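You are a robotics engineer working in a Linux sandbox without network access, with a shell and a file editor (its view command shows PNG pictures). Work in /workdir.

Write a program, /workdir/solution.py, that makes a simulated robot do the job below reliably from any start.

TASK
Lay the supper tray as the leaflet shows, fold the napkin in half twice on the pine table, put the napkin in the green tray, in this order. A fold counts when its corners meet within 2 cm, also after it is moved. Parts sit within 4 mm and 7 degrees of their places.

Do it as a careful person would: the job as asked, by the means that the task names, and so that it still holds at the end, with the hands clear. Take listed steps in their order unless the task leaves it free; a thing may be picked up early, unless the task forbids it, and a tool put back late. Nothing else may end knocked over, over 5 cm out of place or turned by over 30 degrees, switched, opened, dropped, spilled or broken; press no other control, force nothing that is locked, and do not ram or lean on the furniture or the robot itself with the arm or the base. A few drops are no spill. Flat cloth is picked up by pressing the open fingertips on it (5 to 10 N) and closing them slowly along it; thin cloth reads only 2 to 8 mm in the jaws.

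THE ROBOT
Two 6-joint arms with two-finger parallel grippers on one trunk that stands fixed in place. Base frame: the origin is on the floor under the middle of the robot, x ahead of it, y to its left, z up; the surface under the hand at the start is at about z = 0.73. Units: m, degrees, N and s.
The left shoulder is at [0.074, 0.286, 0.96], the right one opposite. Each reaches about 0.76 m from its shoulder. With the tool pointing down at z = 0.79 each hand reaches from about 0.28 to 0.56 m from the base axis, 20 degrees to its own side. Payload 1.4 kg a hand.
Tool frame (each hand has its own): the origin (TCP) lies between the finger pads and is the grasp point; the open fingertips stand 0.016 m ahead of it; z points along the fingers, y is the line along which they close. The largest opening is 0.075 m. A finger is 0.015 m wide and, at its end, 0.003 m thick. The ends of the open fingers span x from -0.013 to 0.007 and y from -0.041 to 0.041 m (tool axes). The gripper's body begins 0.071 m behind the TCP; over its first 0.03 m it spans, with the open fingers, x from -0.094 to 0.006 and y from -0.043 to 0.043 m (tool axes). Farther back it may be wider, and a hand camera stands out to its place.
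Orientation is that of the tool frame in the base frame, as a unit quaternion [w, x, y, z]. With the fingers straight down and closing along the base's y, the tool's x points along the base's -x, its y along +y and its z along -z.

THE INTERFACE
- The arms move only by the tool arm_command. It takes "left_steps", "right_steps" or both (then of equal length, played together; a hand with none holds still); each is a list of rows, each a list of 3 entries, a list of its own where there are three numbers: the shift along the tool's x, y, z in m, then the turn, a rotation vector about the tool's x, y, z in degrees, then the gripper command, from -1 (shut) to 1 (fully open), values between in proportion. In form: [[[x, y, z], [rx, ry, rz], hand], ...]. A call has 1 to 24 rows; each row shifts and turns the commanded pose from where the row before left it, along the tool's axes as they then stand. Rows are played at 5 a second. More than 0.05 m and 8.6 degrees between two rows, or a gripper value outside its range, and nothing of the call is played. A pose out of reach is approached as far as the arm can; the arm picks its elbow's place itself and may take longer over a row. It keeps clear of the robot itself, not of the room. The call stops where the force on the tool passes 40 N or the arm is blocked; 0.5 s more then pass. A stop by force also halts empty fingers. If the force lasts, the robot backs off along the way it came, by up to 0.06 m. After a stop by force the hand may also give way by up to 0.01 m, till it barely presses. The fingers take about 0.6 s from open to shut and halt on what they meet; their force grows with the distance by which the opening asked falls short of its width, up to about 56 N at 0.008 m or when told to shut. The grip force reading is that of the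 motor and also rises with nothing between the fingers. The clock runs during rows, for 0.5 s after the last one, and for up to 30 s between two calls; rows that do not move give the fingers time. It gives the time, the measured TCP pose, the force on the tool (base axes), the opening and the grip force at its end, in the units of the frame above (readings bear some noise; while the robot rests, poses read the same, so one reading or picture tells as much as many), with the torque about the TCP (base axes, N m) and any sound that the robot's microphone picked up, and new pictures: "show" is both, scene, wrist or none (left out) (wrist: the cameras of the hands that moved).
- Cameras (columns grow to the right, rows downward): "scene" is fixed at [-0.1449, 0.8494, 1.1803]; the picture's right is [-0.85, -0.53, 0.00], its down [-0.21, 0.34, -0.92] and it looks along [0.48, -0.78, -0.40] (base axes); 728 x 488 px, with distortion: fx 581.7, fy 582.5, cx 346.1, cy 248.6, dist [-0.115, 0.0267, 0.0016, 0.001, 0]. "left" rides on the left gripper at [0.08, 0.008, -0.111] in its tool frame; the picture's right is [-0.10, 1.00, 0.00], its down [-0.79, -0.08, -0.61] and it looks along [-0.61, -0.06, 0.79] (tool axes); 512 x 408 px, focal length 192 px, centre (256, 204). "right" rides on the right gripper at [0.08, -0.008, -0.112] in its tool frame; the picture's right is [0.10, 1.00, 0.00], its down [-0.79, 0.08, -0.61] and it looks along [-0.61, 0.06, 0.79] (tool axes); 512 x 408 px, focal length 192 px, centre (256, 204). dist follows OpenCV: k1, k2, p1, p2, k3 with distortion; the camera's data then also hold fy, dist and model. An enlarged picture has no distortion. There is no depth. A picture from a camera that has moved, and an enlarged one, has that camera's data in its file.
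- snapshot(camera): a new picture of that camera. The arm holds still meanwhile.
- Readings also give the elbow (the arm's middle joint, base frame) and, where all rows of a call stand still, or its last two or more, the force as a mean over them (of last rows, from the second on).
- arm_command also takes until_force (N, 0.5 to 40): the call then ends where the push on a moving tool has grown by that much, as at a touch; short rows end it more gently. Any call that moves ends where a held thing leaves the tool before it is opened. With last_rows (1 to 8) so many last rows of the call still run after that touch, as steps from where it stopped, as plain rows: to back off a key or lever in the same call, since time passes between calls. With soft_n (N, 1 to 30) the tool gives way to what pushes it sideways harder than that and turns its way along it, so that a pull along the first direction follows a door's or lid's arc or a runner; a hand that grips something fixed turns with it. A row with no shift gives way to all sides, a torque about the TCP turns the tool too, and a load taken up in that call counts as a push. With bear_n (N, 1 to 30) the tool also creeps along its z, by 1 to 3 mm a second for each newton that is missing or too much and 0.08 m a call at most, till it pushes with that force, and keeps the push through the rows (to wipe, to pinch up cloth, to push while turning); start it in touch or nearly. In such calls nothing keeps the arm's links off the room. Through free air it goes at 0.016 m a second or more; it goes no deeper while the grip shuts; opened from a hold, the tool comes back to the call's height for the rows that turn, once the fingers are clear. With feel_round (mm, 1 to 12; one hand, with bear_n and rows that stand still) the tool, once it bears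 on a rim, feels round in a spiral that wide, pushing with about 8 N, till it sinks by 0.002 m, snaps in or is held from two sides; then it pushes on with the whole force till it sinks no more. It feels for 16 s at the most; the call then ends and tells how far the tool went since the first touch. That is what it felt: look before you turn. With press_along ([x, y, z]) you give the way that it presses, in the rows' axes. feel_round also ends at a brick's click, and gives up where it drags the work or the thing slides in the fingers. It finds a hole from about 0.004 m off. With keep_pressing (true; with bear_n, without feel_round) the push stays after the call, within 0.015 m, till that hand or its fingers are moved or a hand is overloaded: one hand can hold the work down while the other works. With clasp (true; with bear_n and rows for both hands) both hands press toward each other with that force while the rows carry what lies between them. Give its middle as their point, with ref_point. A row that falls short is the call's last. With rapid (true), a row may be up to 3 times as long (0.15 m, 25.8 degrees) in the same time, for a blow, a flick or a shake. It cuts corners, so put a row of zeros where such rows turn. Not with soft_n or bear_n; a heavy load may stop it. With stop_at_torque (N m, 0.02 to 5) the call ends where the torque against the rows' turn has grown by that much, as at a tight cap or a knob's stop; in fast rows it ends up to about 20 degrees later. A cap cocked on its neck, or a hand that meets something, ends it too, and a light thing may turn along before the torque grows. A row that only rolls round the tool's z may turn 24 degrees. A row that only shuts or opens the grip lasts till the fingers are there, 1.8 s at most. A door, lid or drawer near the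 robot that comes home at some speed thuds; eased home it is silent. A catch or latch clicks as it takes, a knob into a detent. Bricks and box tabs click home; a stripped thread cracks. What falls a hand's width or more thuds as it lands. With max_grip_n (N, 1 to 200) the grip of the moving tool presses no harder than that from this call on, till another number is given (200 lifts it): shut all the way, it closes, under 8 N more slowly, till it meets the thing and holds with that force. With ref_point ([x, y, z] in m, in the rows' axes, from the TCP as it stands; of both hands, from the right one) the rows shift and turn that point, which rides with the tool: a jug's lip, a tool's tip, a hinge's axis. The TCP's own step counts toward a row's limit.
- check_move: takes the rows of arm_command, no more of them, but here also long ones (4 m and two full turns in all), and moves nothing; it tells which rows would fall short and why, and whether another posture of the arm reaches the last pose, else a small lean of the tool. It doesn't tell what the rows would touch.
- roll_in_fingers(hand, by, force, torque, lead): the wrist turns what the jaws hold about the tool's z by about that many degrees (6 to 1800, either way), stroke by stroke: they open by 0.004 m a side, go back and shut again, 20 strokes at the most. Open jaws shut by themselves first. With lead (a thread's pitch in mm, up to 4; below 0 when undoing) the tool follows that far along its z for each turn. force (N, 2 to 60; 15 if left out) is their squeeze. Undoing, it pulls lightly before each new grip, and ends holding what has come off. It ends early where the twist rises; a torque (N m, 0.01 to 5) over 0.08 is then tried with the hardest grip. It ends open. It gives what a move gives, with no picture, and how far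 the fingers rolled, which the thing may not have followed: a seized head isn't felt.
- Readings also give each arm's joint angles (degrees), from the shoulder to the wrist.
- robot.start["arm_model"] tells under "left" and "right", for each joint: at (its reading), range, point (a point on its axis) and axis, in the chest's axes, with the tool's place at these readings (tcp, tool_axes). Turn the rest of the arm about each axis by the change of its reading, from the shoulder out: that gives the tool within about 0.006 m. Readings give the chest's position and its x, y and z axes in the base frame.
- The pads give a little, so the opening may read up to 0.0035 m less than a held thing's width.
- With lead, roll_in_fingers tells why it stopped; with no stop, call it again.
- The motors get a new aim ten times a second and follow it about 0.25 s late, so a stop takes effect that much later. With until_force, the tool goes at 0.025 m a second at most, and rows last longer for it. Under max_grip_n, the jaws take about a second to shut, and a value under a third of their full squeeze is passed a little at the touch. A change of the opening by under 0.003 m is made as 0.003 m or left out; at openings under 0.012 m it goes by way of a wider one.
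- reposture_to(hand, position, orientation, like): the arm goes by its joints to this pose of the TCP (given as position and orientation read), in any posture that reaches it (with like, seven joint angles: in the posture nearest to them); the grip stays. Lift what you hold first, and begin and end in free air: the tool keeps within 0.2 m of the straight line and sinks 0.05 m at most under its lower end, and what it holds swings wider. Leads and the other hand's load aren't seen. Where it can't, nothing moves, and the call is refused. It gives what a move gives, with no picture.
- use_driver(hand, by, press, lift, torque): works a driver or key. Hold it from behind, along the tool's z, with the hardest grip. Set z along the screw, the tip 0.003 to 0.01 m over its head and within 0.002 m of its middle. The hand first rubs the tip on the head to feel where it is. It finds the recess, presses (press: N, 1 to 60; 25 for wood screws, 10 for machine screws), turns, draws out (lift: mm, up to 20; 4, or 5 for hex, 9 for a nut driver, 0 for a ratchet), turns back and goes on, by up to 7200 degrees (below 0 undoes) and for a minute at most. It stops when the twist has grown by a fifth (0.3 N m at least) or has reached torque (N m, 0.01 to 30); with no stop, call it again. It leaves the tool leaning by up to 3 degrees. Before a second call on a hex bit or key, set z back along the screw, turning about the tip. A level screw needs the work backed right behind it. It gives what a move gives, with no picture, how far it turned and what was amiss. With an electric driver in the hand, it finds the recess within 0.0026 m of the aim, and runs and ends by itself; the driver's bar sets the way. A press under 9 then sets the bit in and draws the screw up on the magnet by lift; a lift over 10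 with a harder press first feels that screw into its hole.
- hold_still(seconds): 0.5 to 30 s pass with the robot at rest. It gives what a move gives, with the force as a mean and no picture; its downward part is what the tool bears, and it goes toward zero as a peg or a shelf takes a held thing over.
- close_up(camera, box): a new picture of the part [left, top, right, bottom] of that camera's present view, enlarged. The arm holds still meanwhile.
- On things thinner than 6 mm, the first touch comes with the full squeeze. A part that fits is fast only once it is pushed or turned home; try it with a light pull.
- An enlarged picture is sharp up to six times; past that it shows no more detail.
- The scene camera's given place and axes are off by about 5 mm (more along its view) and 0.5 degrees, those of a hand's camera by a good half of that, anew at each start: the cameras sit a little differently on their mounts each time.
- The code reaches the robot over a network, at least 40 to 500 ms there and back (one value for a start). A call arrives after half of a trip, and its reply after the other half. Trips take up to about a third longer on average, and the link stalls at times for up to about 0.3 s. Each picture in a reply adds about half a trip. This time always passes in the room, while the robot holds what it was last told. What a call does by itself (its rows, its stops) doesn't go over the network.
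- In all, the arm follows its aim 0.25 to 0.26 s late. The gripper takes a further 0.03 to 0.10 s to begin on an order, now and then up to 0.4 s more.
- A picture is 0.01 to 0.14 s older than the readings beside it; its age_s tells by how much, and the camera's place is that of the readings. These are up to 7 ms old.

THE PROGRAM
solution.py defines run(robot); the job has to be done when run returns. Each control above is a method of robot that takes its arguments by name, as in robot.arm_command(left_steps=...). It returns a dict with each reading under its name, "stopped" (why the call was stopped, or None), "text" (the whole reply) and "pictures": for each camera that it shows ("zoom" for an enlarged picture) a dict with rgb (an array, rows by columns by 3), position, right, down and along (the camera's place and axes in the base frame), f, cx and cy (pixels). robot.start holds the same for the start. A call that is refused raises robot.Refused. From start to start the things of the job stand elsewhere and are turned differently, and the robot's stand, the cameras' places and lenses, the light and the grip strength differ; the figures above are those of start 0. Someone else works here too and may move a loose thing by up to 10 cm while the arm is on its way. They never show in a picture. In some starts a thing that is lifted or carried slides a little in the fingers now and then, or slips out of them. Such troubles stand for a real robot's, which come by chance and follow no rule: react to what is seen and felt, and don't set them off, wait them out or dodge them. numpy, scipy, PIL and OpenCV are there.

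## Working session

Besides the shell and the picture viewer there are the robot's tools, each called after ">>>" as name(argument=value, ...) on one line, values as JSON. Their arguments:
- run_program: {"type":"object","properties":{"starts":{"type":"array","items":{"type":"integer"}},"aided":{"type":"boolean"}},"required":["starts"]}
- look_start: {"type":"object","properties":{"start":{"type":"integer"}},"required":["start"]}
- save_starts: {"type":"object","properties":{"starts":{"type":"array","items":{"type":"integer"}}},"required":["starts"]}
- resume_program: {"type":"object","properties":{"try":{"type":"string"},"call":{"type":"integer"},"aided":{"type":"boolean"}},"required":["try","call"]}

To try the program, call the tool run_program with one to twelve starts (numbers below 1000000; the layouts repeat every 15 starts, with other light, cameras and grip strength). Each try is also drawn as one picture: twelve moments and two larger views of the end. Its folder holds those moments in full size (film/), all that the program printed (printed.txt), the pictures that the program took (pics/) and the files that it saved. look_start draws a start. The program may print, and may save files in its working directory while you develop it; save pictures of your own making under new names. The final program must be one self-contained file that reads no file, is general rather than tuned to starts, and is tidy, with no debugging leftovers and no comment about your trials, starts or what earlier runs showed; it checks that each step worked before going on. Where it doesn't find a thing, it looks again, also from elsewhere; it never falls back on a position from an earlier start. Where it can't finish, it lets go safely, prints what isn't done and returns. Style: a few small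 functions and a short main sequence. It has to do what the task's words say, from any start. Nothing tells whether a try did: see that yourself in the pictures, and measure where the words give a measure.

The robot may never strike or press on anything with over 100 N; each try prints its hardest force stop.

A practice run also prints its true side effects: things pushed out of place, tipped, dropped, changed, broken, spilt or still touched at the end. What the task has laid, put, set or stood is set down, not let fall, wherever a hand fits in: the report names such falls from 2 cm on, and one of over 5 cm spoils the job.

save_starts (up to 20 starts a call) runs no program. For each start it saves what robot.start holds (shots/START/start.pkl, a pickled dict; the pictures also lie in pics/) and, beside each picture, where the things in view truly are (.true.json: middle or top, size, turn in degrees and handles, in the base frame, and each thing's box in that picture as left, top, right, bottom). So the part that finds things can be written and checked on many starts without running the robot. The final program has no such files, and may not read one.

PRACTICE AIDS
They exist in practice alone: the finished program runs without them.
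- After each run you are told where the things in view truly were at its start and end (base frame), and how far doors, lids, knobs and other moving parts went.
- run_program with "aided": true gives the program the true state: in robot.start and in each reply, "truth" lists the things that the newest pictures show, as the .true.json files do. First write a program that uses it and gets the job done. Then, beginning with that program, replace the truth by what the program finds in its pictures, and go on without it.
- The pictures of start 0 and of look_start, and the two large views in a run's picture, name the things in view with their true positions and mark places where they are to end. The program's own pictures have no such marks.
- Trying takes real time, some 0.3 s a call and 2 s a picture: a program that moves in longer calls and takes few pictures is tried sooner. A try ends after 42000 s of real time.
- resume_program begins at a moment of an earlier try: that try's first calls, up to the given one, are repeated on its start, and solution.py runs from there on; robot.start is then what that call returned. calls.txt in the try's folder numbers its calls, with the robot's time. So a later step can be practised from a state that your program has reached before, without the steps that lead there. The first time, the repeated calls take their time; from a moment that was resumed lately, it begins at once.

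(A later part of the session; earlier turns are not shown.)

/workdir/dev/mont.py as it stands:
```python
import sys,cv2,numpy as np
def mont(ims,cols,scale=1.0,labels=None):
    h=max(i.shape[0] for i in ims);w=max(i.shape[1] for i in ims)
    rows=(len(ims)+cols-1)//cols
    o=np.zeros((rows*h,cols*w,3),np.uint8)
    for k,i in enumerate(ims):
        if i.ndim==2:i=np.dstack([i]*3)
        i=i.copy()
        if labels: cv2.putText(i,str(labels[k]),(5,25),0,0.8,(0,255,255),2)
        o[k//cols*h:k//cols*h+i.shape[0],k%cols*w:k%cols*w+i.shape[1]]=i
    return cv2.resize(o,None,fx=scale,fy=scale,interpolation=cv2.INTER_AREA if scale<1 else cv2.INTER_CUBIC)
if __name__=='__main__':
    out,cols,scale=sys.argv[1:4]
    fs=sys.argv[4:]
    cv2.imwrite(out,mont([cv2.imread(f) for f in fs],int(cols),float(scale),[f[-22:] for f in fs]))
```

View /workdir/dev/m1.jpg

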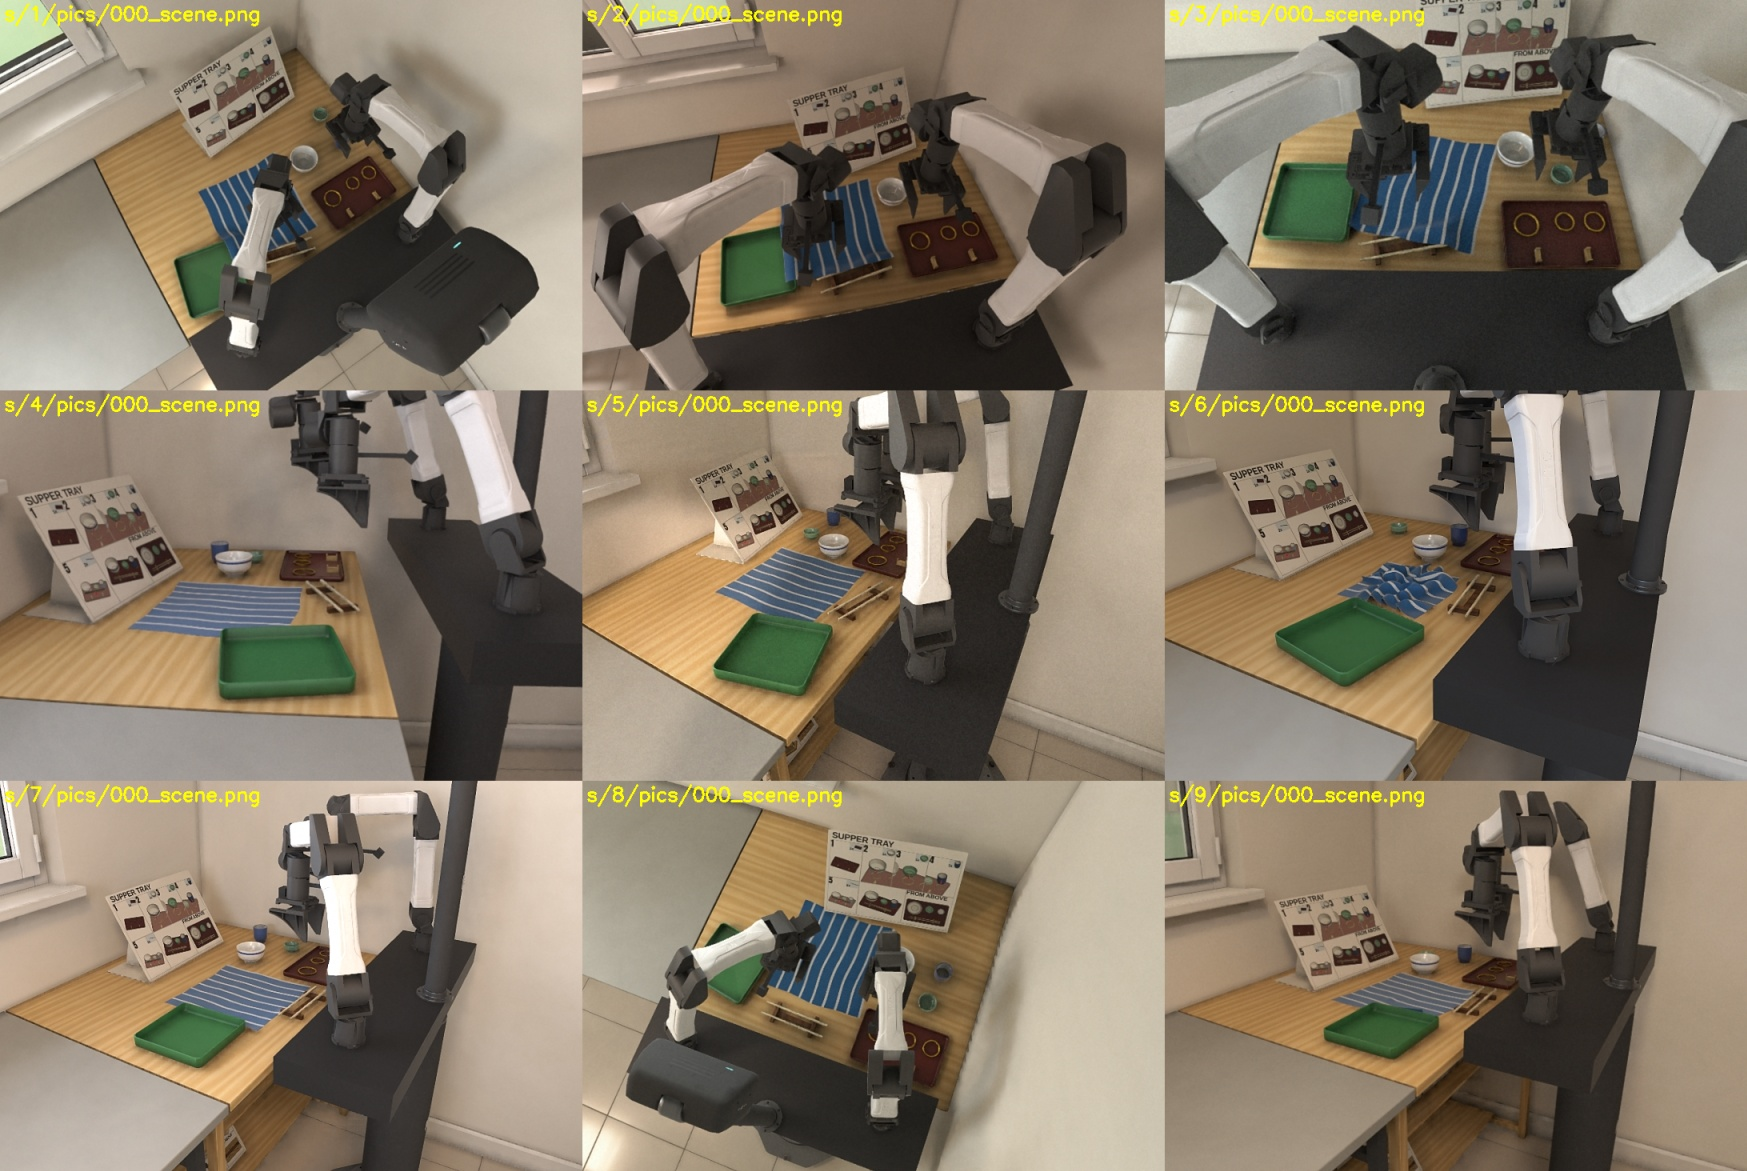

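View /workdir/dev/m2.jpg

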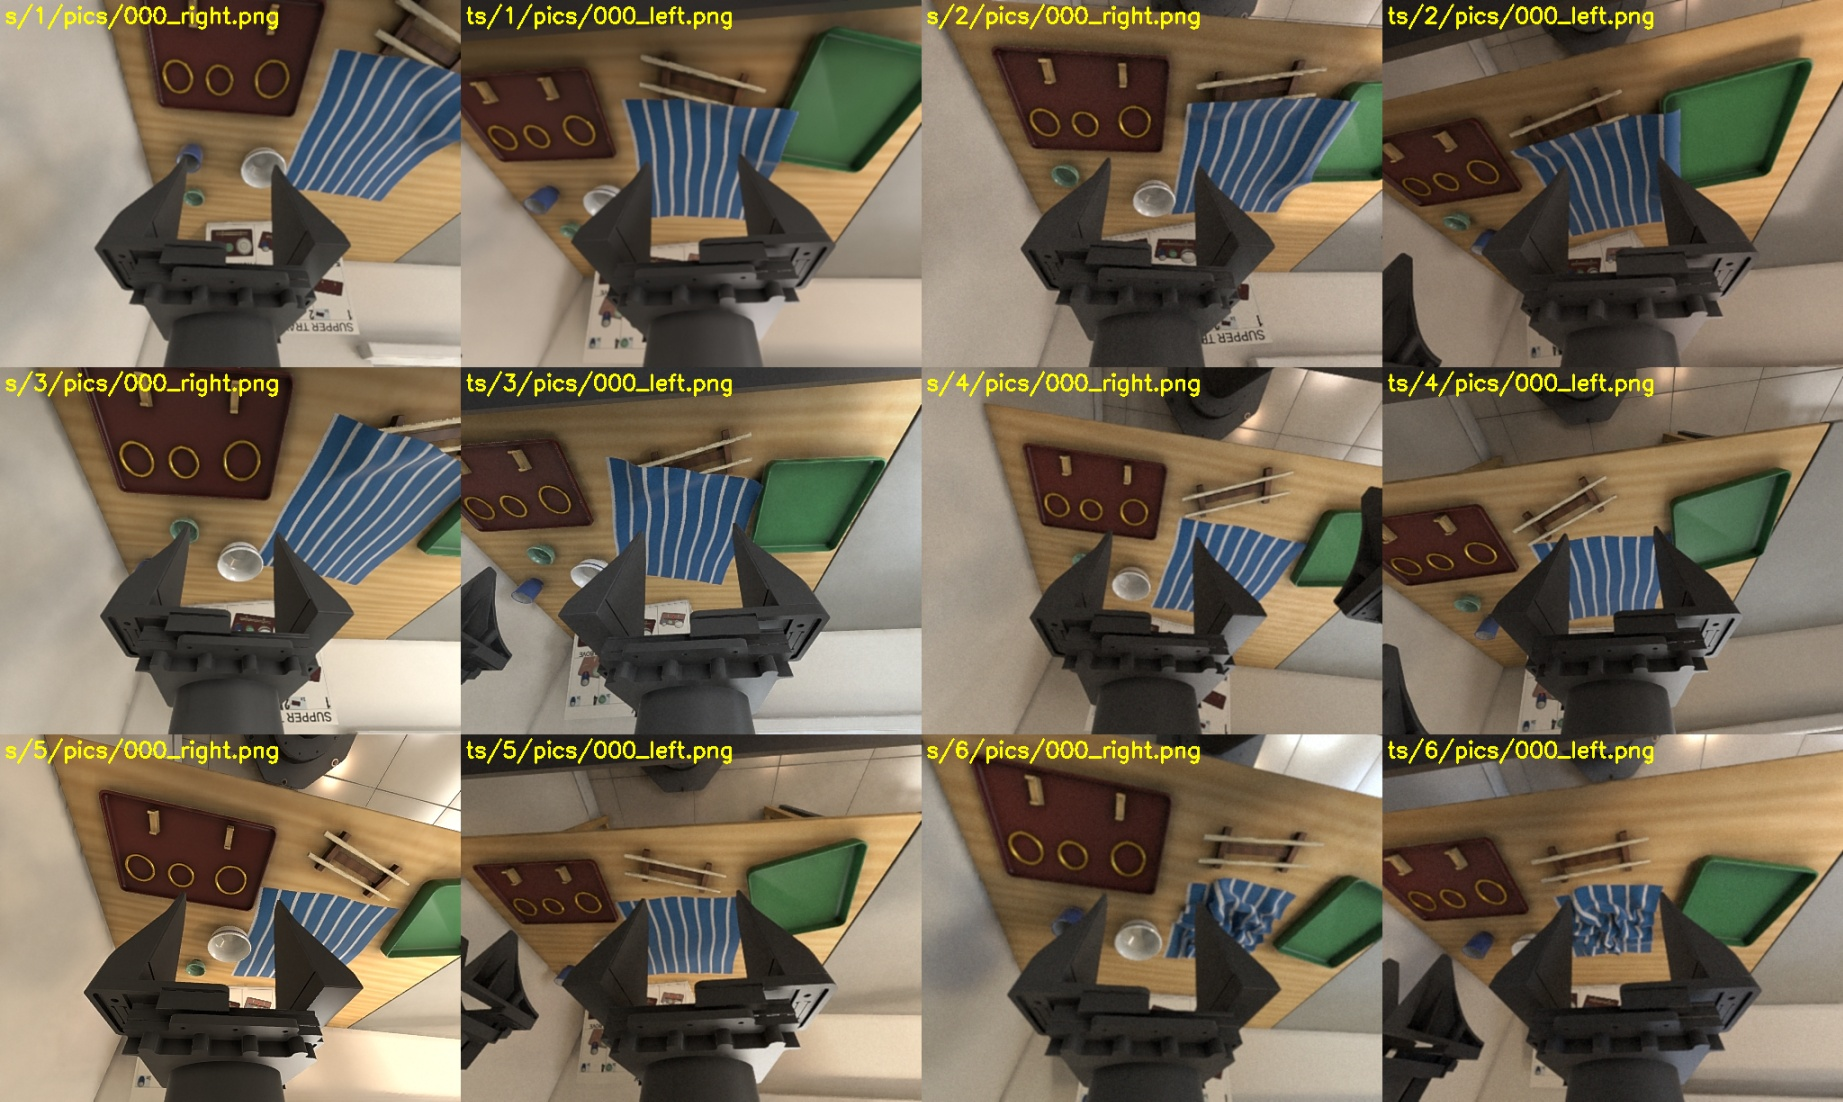

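```bash
cd /workdir; python3 dev/mont.py dev/m1.jpg 3 0.8 shots/{10..18}/pics/000_scene.png;  python3 dev/mont.py dev/m2.jpg 4 0.9 shots/{7..18}/pics/000_left.png; cat > dev/tr.py <<'E'
import json,sys,pickle,numpy as np
for s in map(int,sys.argv[1:]):
    th={}
    for c in ('scene','right','left'):
        for t in json.load(open(f'shots/{s}/pics/000_{c}.true.json'))['things']:
            th[(t['name'],tuple(t.get('centre',t.get('top'))))]=t
    d=pickle.load(open(f'shots/{s}/start.pkl','rb'))
    print('---',s,d['left_position'],d['right_position'],d['chest position'],'cam',d['pictures']['scene']['position'],d['pictures']['scene']['f'],d['pictures']['left']['f'],d['pictures']['right']['f'],d['pictures']['left']['rgb'].shape)
    for (n,c),t in sorted(th.items()):
        print('  ',n,c,{k:v for k,v in t.items() if k not in('name','centre','top','box','own_corners','foot_top_z')})
E
python3 dev/tr.py {0..16}
```

```text
--- 0 [0.2716, 0.0385, 0.9446] [0.3353, -0.2084, 0.9439] [0.0003, -0.0001, 0.9601] cam [-0.1449  0.8494  1.1803] 581.7 191.9 191.9 (408, 512, 3)
   basket (0.486, 0.309, 0.735) {'size': [0.202, 0.202], 'yaw': -77.0}
   chopstick stand (0.29, 0.063, 0.736) {'size': [0.142, 0.07, 0.013], 'yaw': -105.0, 'tilt': 0}
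   green tray (0.486, 0.309, 0.745) {'size': [0.21, 0.21, 0.03], 'yaw': -77.0, 'tilt': 0}
   long chopstick (0.271, 0.068, 0.747) {'size': [0.21, 0.007, 0.007], 'yaw': 75.0, 'tilt': 0}
   long chopstick (0.308, 0.058, 0.747) {'size': [0.21, 0.007, 0.007], 'yaw': 75.0, 'tilt': 0}
   napkin (0.53, 0.02, 0.73) {'corners': [[0.37, -0.138, 0.731], [0.693, -0.151, 0.731], [0.698, 0.172, 0.731], [0.376, 0.184, 0.731]], 'top_z': 0.733, 'lies_open': 1.0}
   pine table (0.598, -0.01, 0.73) {'size': [0.93, 0.78], 'yaw': 90.0}
   relish dish (0.62, -0.396, 0.743) {'size': [0.058, 0.057, 0.027], 'yaw': 120.0, 'tilt': 0}
   rice bowl (0.555, -0.229, 0.757) {'size': [0.1, 0.098, 0.055], 'yaw': 175.0, 'tilt': 0}
   supper tray (0.333, -0.285, 0.742) {'size': [0.275, 0.17, 0.025], 'yaw': -90.0, 'tilt': 0}
   tea cup (0.498, -0.352, 0.759) {'size': [0.054, 0.053, 0.058], 'yaw': 41.0, 'tilt': 0}
--- 1 [0.2707, 0.0306, 0.9664] [0.3429, -0.2762, 0.995] [0.0001, -0.0001, 0.96] cam [0.0794 0.1754 1.93  ] 438.9 191.9 191.9 (408, 512, 3)
   basket (0.294, 0.297, 0.735) {'size': [0.202, 0.202], 'yaw': -102.0}
   chopstick stand (0.239, 0.045, 0.736) {'size': [0.142, 0.07, 0.013], 'yaw': -106.0, 'tilt': 0}
   green tray (0.294, 0.297, 0.745) {'size': [0.21, 0.21, 0.03], 'yaw': -102.0, 'tilt': 0}
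   long chopstick (0.221, 0.05, 0.747) {'size': [0.21, 0.007, 0.007], 'yaw': 74.0, 'tilt': 0}
   long chopstick (0.257, 0.04, 0.747) {'size': [0.21, 0.007, 0.007], 'yaw': 74.0, 'tilt': 0}
   napkin (0.42, 0.042, 0.734) {'corners': [[0.253, -0.107, 0.731], [0.575, -0.134, 0.731], [0.593, 0.187, 0.731], [0.283, 0.211, 0.759]], 'top_z': 0.769, 'lies_open': 1.0}
   pine table (0.548, -0.01, 0.73) {'size': [0.93, 0.78], 'yaw': 90.0}
   relish dish (0.606, -0.365, 0.743) {'size': [0.058, 0.057, 0.027], 'yaw': -120.0, 'tilt': 0}
   rice bowl (0.477, -0.196, 0.757) {'size': [0.1, 0.098, 0.055], 'yaw': 130.0, 'tilt': 0}
   supper tray (0.283, -0.285, 0.742) {'size': [0.275, 0.17, 0.025], 'yaw': -90.0, 'tilt': 0}
   tea cup (0.466, -0.363, 0.759) {'size': [0.054, 0.053, 0.058], 'yaw': 29.0, 'tilt': 0}
--- 2 [0.2709, 0.035, 0.9448] [0.3222, -0.2285, 0.9655] [0.0003, 0.0, 0.96] cam [ 0.027  -0.0138  1.4929] 343.0 191.9 191.9 (408, 512, 3)
   basket (0.368, 0.228, 0.735) {'size': [0.202, 0.202], 'yaw': -87.0}
   chopstick stand (0.289, -0.043, 0.736) {'size': [0.142, 0.07, 0.013], 'yaw': -80.0, 'tilt': 0}
   green tray (0.368, 0.228, 0.745) {'size': [0.21, 0.21, 0.03], 'yaw': -87.0, 'tilt': 0}
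   long chopstick (0.27, -0.046, 0.747) {'size': [0.21, 0.007, 0.007], 'yaw': 100.0, 'tilt': 0}
   long chopstick (0.308, -0.04, 0.747) {'size': [0.21, 0.007, 0.007], 'yaw': 100.0, 'tilt': 0}
   napkin (0.457, 0.002, 0.736) {'corners': [[0.297, 0.149, 0.75], [0.314, -0.163, 0.755], [0.628, -0.159, 0.731], [0.611, 0.164, 0.732]], 'top_z': 0.764, 'lies_open': 0.98}
   pine table (0.598, -0.06, 0.73) {'size': [0.93, 0.78], 'yaw': 90.0}
   relish dish (0.48, -0.416, 0.743) {'size': [0.058, 0.057, 0.027], 'yaw': 88.0, 'tilt': 0}
   rice bowl (0.527, -0.211, 0.757) {'size': [0.1, 0.098, 0.055], 'yaw': 98.0, 'tilt': 0}
   supper tray (0.333, -0.335, 0.742) {'size': [0.275, 0.17, 0.025], 'yaw': -90.0, 'tilt': 0}
   tea cup (0.563, -0.382, 0.759) {'size': [0.054, 0.053, 0.058], 'yaw': 96.0, 'tilt': 0}
--- 3 [0.2592, 0.0791, 0.9882] [0.3252, -0.2236, 0.9442] [-0.0001, 0.0002, 0.96] cam [ 1.7200e-02 -2.0000e-04  1.4816e+00] 406.9 191.9 191.9 (408, 512, 3)
   basket (0.363, 0.327, 0.735) {'size': [0.202, 0.202], 'yaw': -92.0}
   chopstick stand (0.252, 0.088, 0.736) {'size': [0.142, 0.07, 0.013], 'yaw': -79.0, 'tilt': 0}
   green tray (0.363, 0.327, 0.745) {'size': [0.21, 0.21, 0.03], 'yaw': -92.0, 'tilt': 0}
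   long chopstick (0.233, 0.084, 0.747) {'size': [0.21, 0.007, 0.007], 'yaw': 101.0, 'tilt': 0}
   long chopstick (0.271, 0.092, 0.747) {'size': [0.21, 0.007, 0.007], 'yaw': 101.0, 'tilt': 0}
   napkin (0.417, 0.042, 0.732) {'corners': [[0.233, -0.076, 0.731], [0.544, -0.157, 0.731], [0.61, 0.159, 0.731], [0.3, 0.223, 0.751]], 'top_z': 0.753, 'lies_open': 1.0}
   pine table (0.548, -0.01, 0.73) {'size': [0.93, 0.78], 'yaw': 90.0}
   relish dish (0.44, -0.312, 0.743) {'size': [0.058, 0.057, 0.027], 'yaw': 60.0, 'tilt': 0}
   rice bowl (0.502, -0.192, 0.757) {'size': [0.1, 0.098, 0.055], 'yaw': 67.0, 'tilt': 0}
   supper tray (0.283, -0.285, 0.742) {'size': [0.275, 0.17, 0.025], 'yaw': -90.0, 'tilt': 0}
   tea cup (0.56, -0.415, 0.759) {'size': [0.054, 0.053, 0.058], 'yaw': -74.0, 'tilt': 0}
--- 4 [0.2736, 0.0214, 0.9448] [0.3369, -0.2075, 0.9887] [0.0001, -0.0001, 0.9601] cam [0.3687 1.0193 1.1195] 616.7 191.9 191.9 (408, 512, 3)
   basket (0.424, 0.273, 0.735) {'size': [0.202, 0.202], 'yaw': -80.0}
   chopstick stand (0.336, -0.054, 0.736) {'size': [0.142, 0.07, 0.013], 'yaw': -68.0, 'tilt': 0}
   green tray (0.424, 0.273, 0.745) {'size': [0.21, 0.21, 0.03], 'yaw': -80.0, 'tilt': 0}
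   long chopstick (0.318, -0.061, 0.747) {'size': [0.21, 0.007, 0.007], 'yaw': 112.0, 'tilt': 0}
   long chopstick (0.354, -0.047, 0.747) {'size': [0.21, 0.007, 0.007], 'yaw': 112.0, 'tilt': 0}
   napkin (0.572, -0.002, 0.731) {'corners': [[0.405, -0.153, 0.731], [0.726, -0.18, 0.731], [0.748, 0.142, 0.731], [0.426, 0.169, 0.735]], 'top_z': 0.738, 'lies_open': 1.0}
   pine table (0.648, -0.06, 0.73) {'size': [0.93, 0.78], 'yaw': 90.0}
   relish dish (0.555, -0.375, 0.743) {'size': [0.058, 0.057, 0.027], 'yaw': 107.0, 'tilt': 0}
   rice bowl (0.593, -0.245, 0.757) {'size': [0.1, 0.098, 0.055], 'yaw': -170.0, 'tilt': 0}
   supper tray (0.383, -0.335, 0.742) {'size': [0.275, 0.17, 0.025], 'yaw': -90.0, 'tilt': 0}
   tea cup (0.656, -0.368, 0.759) {'size': [0.054, 0.053, 0.058], 'yaw': 129.0, 'tilt': 0}
--- 5 [0.2634, 0.0726, 0.9836] [0.331, -0.2161, 0.944] [-0.0, -0.0001, 0.9602] cam [-0.0744  0.7949  1.3417] 495.6 191.9 191.9 (408, 512, 3)
   basket (0.406, 0.296, 0.735) {'size': [0.202, 0.202], 'yaw': -75.0}
   chopstick stand (0.335, 0.021, 0.736) {'size': [0.142, 0.07, 0.013], 'yaw': -105.0, 'tilt': 0}
   green tray (0.406, 0.296, 0.745) {'size': [0.21, 0.21, 0.03], 'yaw': -75.0, 'tilt': 0}
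   long chopstick (0.317, 0.026, 0.747) {'size': [0.21, 0.007, 0.007], 'yaw': 75.0, 'tilt': 0}
   long chopstick (0.354, 0.016, 0.747) {'size': [0.21, 0.007, 0.007], 'yaw': 75.0, 'tilt': 0}
   napkin (0.565, 0.021, 0.73) {'corners': [[0.404, 0.177, 0.731], [0.412, -0.144, 0.731], [0.734, -0.143, 0.731], [0.727, 0.179, 0.731]], 'top_z': 0.733, 'lies_open': 1.0}
   pine table (0.648, -0.01, 0.73) {'size': [0.93, 0.78], 'yaw': 90.0}
   relish dish (0.693, -0.255, 0.743) {'size': [0.058, 0.057, 0.027], 'yaw': -23.0, 'tilt': 0}
   rice bowl (0.551, -0.182, 0.757) {'size': [0.1, 0.098, 0.055], 'yaw': -3.0, 'tilt': 0}
   supper tray (0.383, -0.285, 0.742) {'size': [0.275, 0.17, 0.025], 'yaw': -90.0, 'tilt': 0}
   tea cup (0.689, -0.398, 0.759) {'size': [0.054, 0.053, 0.058], 'yaw': 164.0, 'tilt': 0}
--- 6 [0.2699, 0.0319, 0.9449] [0.3305, -0.2201, 0.944] [0.0001, 0.0001, 0.96] cam [-0.0529  0.8417  1.2012] 570.9 191.9 191.9 (408, 512, 3)
   basket (0.439, 0.25, 0.735) {'size': [0.202, 0.202], 'yaw': -102.0}
   chopstick stand (0.305, -0.03, 0.736) {'size': [0.142, 0.07, 0.013], 'yaw': -84.0, 'tilt': 0}
   green tray (0.439, 0.25, 0.745) {'size': [0.21, 0.21, 0.03], 'yaw': -102.0, 'tilt': 0}
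   long chopstick (0.286, -0.032, 0.747) {'size': [0.21, 0.007, 0.007], 'yaw': 96.0, 'tilt': 0}
   long chopstick (0.324, -0.028, 0.747) {'size': [0.21, 0.007, 0.007], 'yaw': 96.0, 'tilt': 0}
   napkin (0.481, -0.026, 0.74) {'corners': [[0.386, -0.133, 0.731], [0.608, -0.142, 0.731], [0.602, 0.091, 0.731], [0.378, 0.108, 0.731]], 'top_z': 0.766, 'lies_open': 0.55}
   pine table (0.598, -0.06, 0.73) {'size': [0.93, 0.78], 'yaw': 90.0}
   relish dish (0.717, -0.376, 0.743) {'size': [0.058, 0.057, 0.027], 'yaw': 162.0, 'tilt': 0}
   rice bowl (0.517, -0.218, 0.757) {'size': [0.1, 0.098, 0.055], 'yaw': -164.0, 'tilt': 0}
   supper tray (0.333, -0.335, 0.742) {'size': [0.275, 0.17, 0.025], 'yaw': -90.0, 'tilt': 0}
   tea cup (0.495, -0.363, 0.759) {'size': [0.054, 0.053, 0.058], 'yaw': 15.0, 'tilt': 0}
--- 7 [0.272, 0.0387, 0.9767] [0.2777, -0.1855, 1.0267] [-0.0, 0.0001, 0.9602] cam [-0.2433  1.1309  1.402 ] 616.7 191.9 191.9 (408, 512, 3)
   basket (0.482, 0.301, 0.735) {'size': [0.202, 0.202], 'yaw': -89.0}
   chopstick stand (0.309, 0.006, 0.736) {'size': [0.142, 0.07, 0.013], 'yaw': -93.0, 'tilt': 0}
   green tray (0.482, 0.301, 0.745) {'size': [0.21, 0.21, 0.03], 'yaw': -89.0, 'tilt': 0}
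   long chopstick (0.29, 0.008, 0.747) {'size': [0.21, 0.007, 0.007], 'yaw': 87.0, 'tilt': 0}
   long chopstick (0.328, 0.005, 0.747) {'size': [0.21, 0.007, 0.007], 'yaw': 87.0, 'tilt': 0}
   napkin (0.507, 0.036, 0.731) {'corners': [[0.351, 0.195, 0.735], [0.35, -0.124, 0.731], [0.673, -0.132, 0.731], [0.672, 0.191, 0.731]], 'top_z': 0.742, 'lies_open': 1.0}
   pine table (0.648, -0.01, 0.73) {'size': [0.93, 0.78], 'yaw': 90.0}
   relish dish (0.544, -0.357, 0.743) {'size': [0.058, 0.057, 0.027], 'yaw': 109.0, 'tilt': 0}
   rice bowl (0.62, -0.2, 0.757) {'size': [0.1, 0.098, 0.055], 'yaw': -170.0, 'tilt': 0}
   supper tray (0.383, -0.285, 0.742) {'size': [0.275, 0.17, 0.025], 'yaw': -90.0, 'tilt': 0}
   tea cup (0.695, -0.385, 0.759) {'size': [0.054, 0.053, 0.058], 'yaw': 22.0, 'tilt': 0}
--- 8 [0.3245, 0.0786, 0.945] [0.3356, -0.2019, 0.9802] [-0.0, -0.0001, 0.96] cam [ 0.0142 -0.2618  2.2612] 616.7 191.9 191.9 (408, 512, 3)
   basket (0.354, 0.319, 0.735) {'size': [0.202, 0.202], 'yaw': -100.0}
   chopstick stand (0.254, 0.054, 0.736) {'size': [0.142, 0.07, 0.013], 'yaw': -92.0, 'tilt': 0}
   green tray (0.354, 0.319, 0.745) {'size': [0.21, 0.21, 0.03], 'yaw': -100.0, 'tilt': 0}
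   long chopstick (0.235, 0.055, 0.747) {'size': [0.21, 0.007, 0.007], 'yaw': 88.0, 'tilt': 0}
   long chopstick (0.273, 0.053, 0.747) {'size': [0.21, 0.007, 0.007], 'yaw': 88.0, 'tilt': 0}
   napkin (0.487, 0.024, 0.731) {'corners': [[0.331, 0.186, 0.731], [0.33, -0.137, 0.731], [0.653, -0.145, 0.731], [0.654, 0.178, 0.731]], 'top_z': 0.735, 'lies_open': 1.0}
   pine table (0.548, -0.01, 0.73) {'size': [0.93, 0.78], 'yaw': 90.0}
   relish dish (0.445, -0.322, 0.743) {'size': [0.058, 0.057, 0.027], 'yaw': 145.0, 'tilt': 0}
   rice bowl (0.533, -0.195, 0.757) {'size': [0.1, 0.098, 0.055], 'yaw': -135.0, 'tilt': 0}
   supper tray (0.283, -0.285, 0.742) {'size': [0.275, 0.17, 0.025], 'yaw': -90.0, 'tilt': 0}
   tea cup (0.55, -0.338, 0.759) {'size': [0.054, 0.053, 0.058], 'yaw': -26.0, 'tilt': 0}
--- 9 [0.2702, 0.0511, 0.9441] [0.3815, -0.2763, 0.9438] [-0.0002, -0.0001, 0.96] cam [-0.2148  1.1861  1.2411] 616.7 191.9 191.9 (408, 512, 3)
   basket (0.452, 0.296, 0.735) {'size': [0.202, 0.202], 'yaw': -90.0}
   chopstick stand (0.338, 0.011, 0.736) {'size': [0.142, 0.07, 0.013], 'yaw': -87.0, 'tilt': 0}
   green tray (0.452, 0.296, 0.745) {'size': [0.21, 0.21, 0.03], 'yaw': -90.0, 'tilt': 0}
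   long chopstick (0.319, 0.01, 0.747) {'size': [0.21, 0.007, 0.007], 'yaw': 93.0, 'tilt': 0}
   long chopstick (0.357, 0.012, 0.747) {'size': [0.21, 0.007, 0.007], 'yaw': 93.0, 'tilt': 0}
   napkin (0.54, 0.046, 0.732) {'corners': [[0.368, -0.093, 0.734], [0.688, -0.137, 0.731], [0.719, 0.184, 0.731], [0.4, 0.19, 0.737]], 'top_z': 0.768, 'lies_open': 1.0}
   pine table (0.648, -0.01, 0.73) {'size': [0.93, 0.78], 'yaw': 90.0}
   relish dish (0.693, -0.307, 0.743) {'size': [0.058, 0.057, 0.027], 'yaw': 80.0, 'tilt': 0}
   rice bowl (0.616, -0.17, 0.757) {'size': [0.1, 0.098, 0.055], 'yaw': 131.0, 'tilt': 0}
   supper tray (0.383, -0.285, 0.742) {'size': [0.275, 0.17, 0.025], 'yaw': -90.0, 'tilt': 0}
   tea cup (0.561, -0.358, 0.759) {'size': [0.054, 0.053, 0.058], 'yaw': -165.0, 'tilt': 0}
--- 10 [0.2731, 0.0187, 0.9442] [0.3478, -0.3706, 0.9444] [0.0, 0.0002, 0.96] cam [0.1405 0.866  1.2096] 566.5 191.9 191.9 (408, 512, 3)
   basket (0.413, 0.197, 0.735) {'size': [0.202, 0.202], 'yaw': -92.0}
   chopstick stand (0.357, -0.082, 0.736) {'size': [0.142, 0.07, 0.013], 'yaw': -86.0, 'tilt': 0}
   green tray (0.413, 0.197, 0.745) {'size': [0.21, 0.21, 0.03], 'yaw': -92.0, 'tilt': 0}
   long chopstick (0.338, -0.084, 0.747) {'size': [0.21, 0.007, 0.007], 'yaw': 94.0, 'tilt': 0}
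   long chopstick (0.376, -0.081, 0.747) {'size': [0.21, 0.007, 0.007], 'yaw': 94.0, 'tilt': 0}
   napkin (0.521, -0.045, 0.735) {'corners': [[0.356, -0.188, 0.741], [0.669, -0.227, 0.731], [0.698, 0.095, 0.731], [0.385, 0.123, 0.751]], 'top_z': 0.768, 'lies_open': 1.0}
   pine table (0.648, -0.11, 0.73) {'size': [0.93, 0.78], 'yaw': 90.0}
   relish dish (0.547, -0.458, 0.743) {'size': [0.058, 0.057, 0.027], 'yaw': 118.0, 'tilt': 0}
   rice bowl (0.601, -0.277, 0.757) {'size': [0.1, 0.098, 0.055], 'yaw': 127.0, 'tilt': 0}
   supper tray (0.383, -0.385, 0.742) {'size': [0.275, 0.17, 0.025], 'yaw': -90.0, 'tilt': 0}
   tea cup (0.65, -0.457, 0.759) {'size': [0.054, 0.053, 0.058], 'yaw': 7.0, 'tilt': 0}
--- 11 [0.267, 0.0493, 0.9468] [0.3251, -0.2676, 0.9441] [-0.0, 0.0001, 0.9599] cam [0.1598 0.109  1.9628] 398.2 191.9 191.9 (408, 512, 3)
   basket (0.296, 0.334, 0.735) {'size': [0.202, 0.202], 'yaw': -92.0}
   chopstick stand (0.242, 0.013, 0.736) {'size': [0.142, 0.07, 0.013], 'yaw': -79.0, 'tilt': 0}
   green tray (0.296, 0.334, 0.745) {'size': [0.21, 0.21, 0.03], 'yaw': -92.0, 'tilt': 0}
   long chopstick (0.223, 0.01, 0.747) {'size': [0.21, 0.007, 0.007], 'yaw': 101.0, 'tilt': 0}
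   long chopstick (0.26, 0.017, 0.747) {'size': [0.21, 0.007, 0.007], 'yaw': 101.0, 'tilt': 0}
   napkin (0.452, 0.048, 0.73) {'corners': [[0.286, -0.104, 0.731], [0.608, -0.129, 0.731], [0.627, 0.193, 0.731], [0.305, 0.218, 0.731]], 'top_z': 0.733, 'lies_open': 1.0}
   pine table (0.548, -0.01, 0.73) {'size': [0.93, 0.78], 'yaw': 90.0}
   relish dish (0.514, -0.416, 0.743) {'size': [0.058, 0.057, 0.027], 'yaw': 4.0, 'tilt': 0}
   rice bowl (0.57, -0.18, 0.757) {'size': [0.1, 0.098, 0.055], 'yaw': -69.0, 'tilt': 0}
   supper tray (0.283, -0.285, 0.742) {'size': [0.275, 0.17, 0.025], 'yaw': -90.0, 'tilt': 0}
   tea cup (0.516, -0.33, 0.759) {'size': [0.054, 0.053, 0.058], 'yaw': -162.0, 'tilt': 0}
--- 12 [0.2712, -0.0267, 0.9455] [0.2533, -0.3018, 1.0155] [0.0001, 0.0, 0.9601] cam [0.0554 0.854  1.3123] 611.1 191.9 191.9 (408, 512, 3)
   basket (0.413, 0.203, 0.735) {'size': [0.202, 0.202], 'yaw': -70.0}
   chopstick stand (0.222, -0.09, 0.736) {'size': [0.142, 0.07, 0.013], 'yaw': -79.0, 'tilt': 0}
   green tray (0.413, 0.203, 0.745) {'size': [0.21, 0.21, 0.03], 'yaw': -70.0, 'tilt': 0}
   long chopstick (0.204, -0.093, 0.747) {'size': [0.21, 0.007, 0.007], 'yaw': 101.0, 'tilt': 0}
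   long chopstick (0.241, -0.086, 0.747) {'size': [0.21, 0.007, 0.007], 'yaw': 101.0, 'tilt': 0}
   napkin (0.46, -0.044, 0.733) {'corners': [[0.288, -0.188, 0.731], [0.608, -0.227, 0.731], [0.638, 0.094, 0.731], [0.33, 0.125, 0.761]], 'top_z': 0.767, 'lies_open': 1.0}
   pine table (0.548, -0.11, 0.73) {'size': [0.93, 0.78], 'yaw': 90.0}
   relish dish (0.625, -0.339, 0.743) {'size': [0.058, 0.057, 0.027], 'yaw': -23.0, 'tilt': 0}
   rice bowl (0.494, -0.279, 0.757) {'size': [0.1, 0.098, 0.055], 'yaw': 98.0, 'tilt': 0}
   supper tray (0.283, -0.385, 0.742) {'size': [0.275, 0.17, 0.025], 'yaw': -90.0, 'tilt': 0}
   tea cup (0.429, -0.463, 0.759) {'size': [0.054, 0.053, 0.058], 'yaw': -127.0, 'tilt': 0}
--- 13 [0.2603, 0.0787, 1.0184] [0.3478, -0.1872, 0.9437] [0.0001, 0.0002, 0.96] cam [0.1658 1.0496 1.0782] 616.7 191.9 191.9 (408, 512, 3)
   basket (0.353, 0.321, 0.735) {'size': [0.202, 0.202], 'yaw': -91.0}
   chopstick stand (0.242, 0.091, 0.736) {'size': [0.142, 0.07, 0.013], 'yaw': -66.0, 'tilt': 0}
   green tray (0.353, 0.321, 0.745) {'size': [0.21, 0.21, 0.03], 'yaw': -91.0, 'tilt': 0}
   long chopstick (0.225, 0.083, 0.747) {'size': [0.21, 0.007, 0.007], 'yaw': 114.0, 'tilt': 0}
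   long chopstick (0.26, 0.098, 0.747) {'size': [0.21, 0.007, 0.007], 'yaw': 114.0, 'tilt': 0}
   napkin (0.453, 0.034, 0.731) {'corners': [[0.271, 0.164, 0.731], [0.328, -0.147, 0.741], [0.646, -0.102, 0.731], [0.589, 0.216, 0.731]], 'top_z': 0.745, 'lies_open': 1.0}
   pine table (0.548, -0.01, 0.73) {'size': [0.93, 0.78], 'yaw': 90.0}
   relish dish (0.569, -0.304, 0.743) {'size': [0.058, 0.057, 0.027], 'yaw': 71.0, 'tilt': 0}
   rice bowl (0.527, -0.175, 0.757) {'size': [0.1, 0.098, 0.055], 'yaw': 95.0, 'tilt': 0}
   supper tray (0.283, -0.285, 0.742) {'size': [0.275, 0.17, 0.025], 'yaw': -90.0, 'tilt': 0}
   tea cup (0.519, -0.417, 0.759) {'size': [0.054, 0.053, 0.058], 'yaw': -30.0, 'tilt': 0}
--- 14 [0.2748, -0.0051, 0.9449] [0.3312, -0.3201, 1.0118] [-0.0, 0.0001, 0.9601] cam [-0.0072 -0.2925  2.2565] 616.7 191.9 191.9 (408, 512, 3)
   basket (0.373, 0.207, 0.735) {'size': [0.202, 0.202], 'yaw': -82.0}
   chopstick stand (0.284, -0.031, 0.736) {'size': [0.142, 0.07, 0.013], 'yaw': -65.0, 'tilt': 0}
   green tray (0.373, 0.207, 0.745) {'size': [0.21, 0.21, 0.03], 'yaw': -82.0, 'tilt': 0}
   long chopstick (0.266, -0.039, 0.747) {'size': [0.21, 0.007, 0.007], 'yaw': 115.0, 'tilt': 0}
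   long chopstick (0.301, -0.023, 0.747) {'size': [0.21, 0.007, 0.007], 'yaw': 115.0, 'tilt': 0}
   napkin (0.518, -0.054, 0.731) {'corners': [[0.365, 0.099, 0.753], [0.362, -0.216, 0.731], [0.684, -0.222, 0.731], [0.684, 0.1, 0.731]], 'top_z': 0.753, 'lies_open': 1.0}
   pine table (0.598, -0.11, 0.73) {'size': [0.93, 0.78], 'yaw': 90.0}
   relish dish (0.623, -0.267, 0.743) {'size': [0.058, 0.057, 0.027], 'yaw': 57.0, 'tilt': 0}
   rice bowl (0.632, -0.486, 0.757) {'size': [0.1, 0.098, 0.055], 'yaw': 58.0, 'tilt': 0}
   supper tray (0.333, -0.385, 0.742) {'size': [0.275, 0.17, 0.025], 'yaw': -90.0, 'tilt': 0}
   tea cup (0.487, -0.494, 0.759) {'size': [0.054, 0.053, 0.058], 'yaw': -146.0, 'tilt': 0}
--- 15 [0.3275, 0.072, 0.944] [0.293, -0.1598, 1.0149] [-0.0001, -0.0001, 0.96] cam [0.1673 0.9997 1.2395] 576.0 191.9 191.9 (408, 512, 3)
   basket (0.486, 0.309, 0.735) {'size': [0.202, 0.202], 'yaw': -77.0}
   chopstick stand (0.29, 0.063, 0.736) {'size': [0.142, 0.07, 0.013], 'yaw': -105.0, 'tilt': 0}
   green tray (0.486, 0.309, 0.745) {'size': [0.21, 0.21, 0.03], 'yaw': -77.0, 'tilt': 0}
   long chopstick (0.271, 0.068, 0.747) {'size': [0.21, 0.007, 0.007], 'yaw': 75.0, 'tilt': 0}
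   long chopstick (0.308, 0.058, 0.747) {'size': [0.21, 0.007, 0.007], 'yaw': 75.0, 'tilt': 0}
   napkin (0.53, 0.02, 0.73) {'corners': [[0.37, -0.138, 0.731], [0.693, -0.151, 0.731], [0.698, 0.172, 0.731], [0.376, 0.184, 0.731]], 'top_z': 0.733, 'lies_open': 1.0}
   pine table (0.598, -0.01, 0.73) {'size': [0.93, 0.78], 'yaw': 90.0}
   relish dish (0.62, -0.396, 0.743) {'size': [0.058, 0.057, 0.027], 'yaw': 120.0, 'tilt': 0}
   rice bowl (0.555, -0.229, 0.757) {'size': [0.1, 0.098, 0.055], 'yaw': 175.0, 'tilt': 0}
   supper tray (0.333, -0.285, 0.742) {'size': [0.275, 0.17, 0.025], 'yaw': -90.0, 'tilt': 0}
   tea cup (0.498, -0.352, 0.759) {'size': [0.054, 0.053, 0.058], 'yaw': 41.0, 'tilt': 0}
--- 16 [0.2691, 0.0436, 0.9931] [0.3399, -0.201, 0.944] [-0.0001, -0.0, 0.9601] cam [ 0.0254 -0.0091  1.4903] 365.8 191.9 191.9 (408, 512, 3)
   basket (0.294, 0.297, 0.735) {'size': [0.202, 0.202], 'yaw': -102.0}
   chopstick stand (0.239, 0.045, 0.736) {'size': [0.142, 0.07, 0.013], 'yaw': -106.0, 'tilt': 0}
   green tray (0.294, 0.297, 0.745) {'size': [0.21, 0.21, 0.03], 'yaw': -102.0, 'tilt': 0}
   long chopstick (0.221, 0.05, 0.747) {'size': [0.21, 0.007, 0.007], 'yaw': 74.0, 'tilt': 0}
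   long chopstick (0.257, 0.04, 0.747) {'size': [0.21, 0.007, 0.007], 'yaw': 74.0, 'tilt': 0}
   napkin (0.42, 0.042, 0.734) {'corners': [[0.253, -0.107, 0.731], [0.575, -0.134, 0.731], [0.593, 0.187, 0.731], [0.283, 0.211, 0.759]], 'top_z': 0.769, 'lies_open': 1.0}
   pine table (0.548, -0.01, 0.73) {'size': [0.93, 0.78], 'yaw': 90.0}
   relish dish (0.606, -0.365, 0.743) {'size': [0.058, 0.057, 0.027], 'yaw': -120.0, 'tilt': 0}
   rice bowl (0.477, -0.196, 0.757) {'size': [0.1, 0.098, 0.055], 'yaw': 130.0, 'tilt': 0}
   supper tray (0.283, -0.285, 0.742) {'size': [0.275, 0.17, 0.025], 'yaw': -90.0, 'tilt': 0}
   tea cup (0.466, -0.363, 0.759) {'size': [0.054, 0.053, 0.058], 'yaw': 29.0, 'tilt': 0}
```

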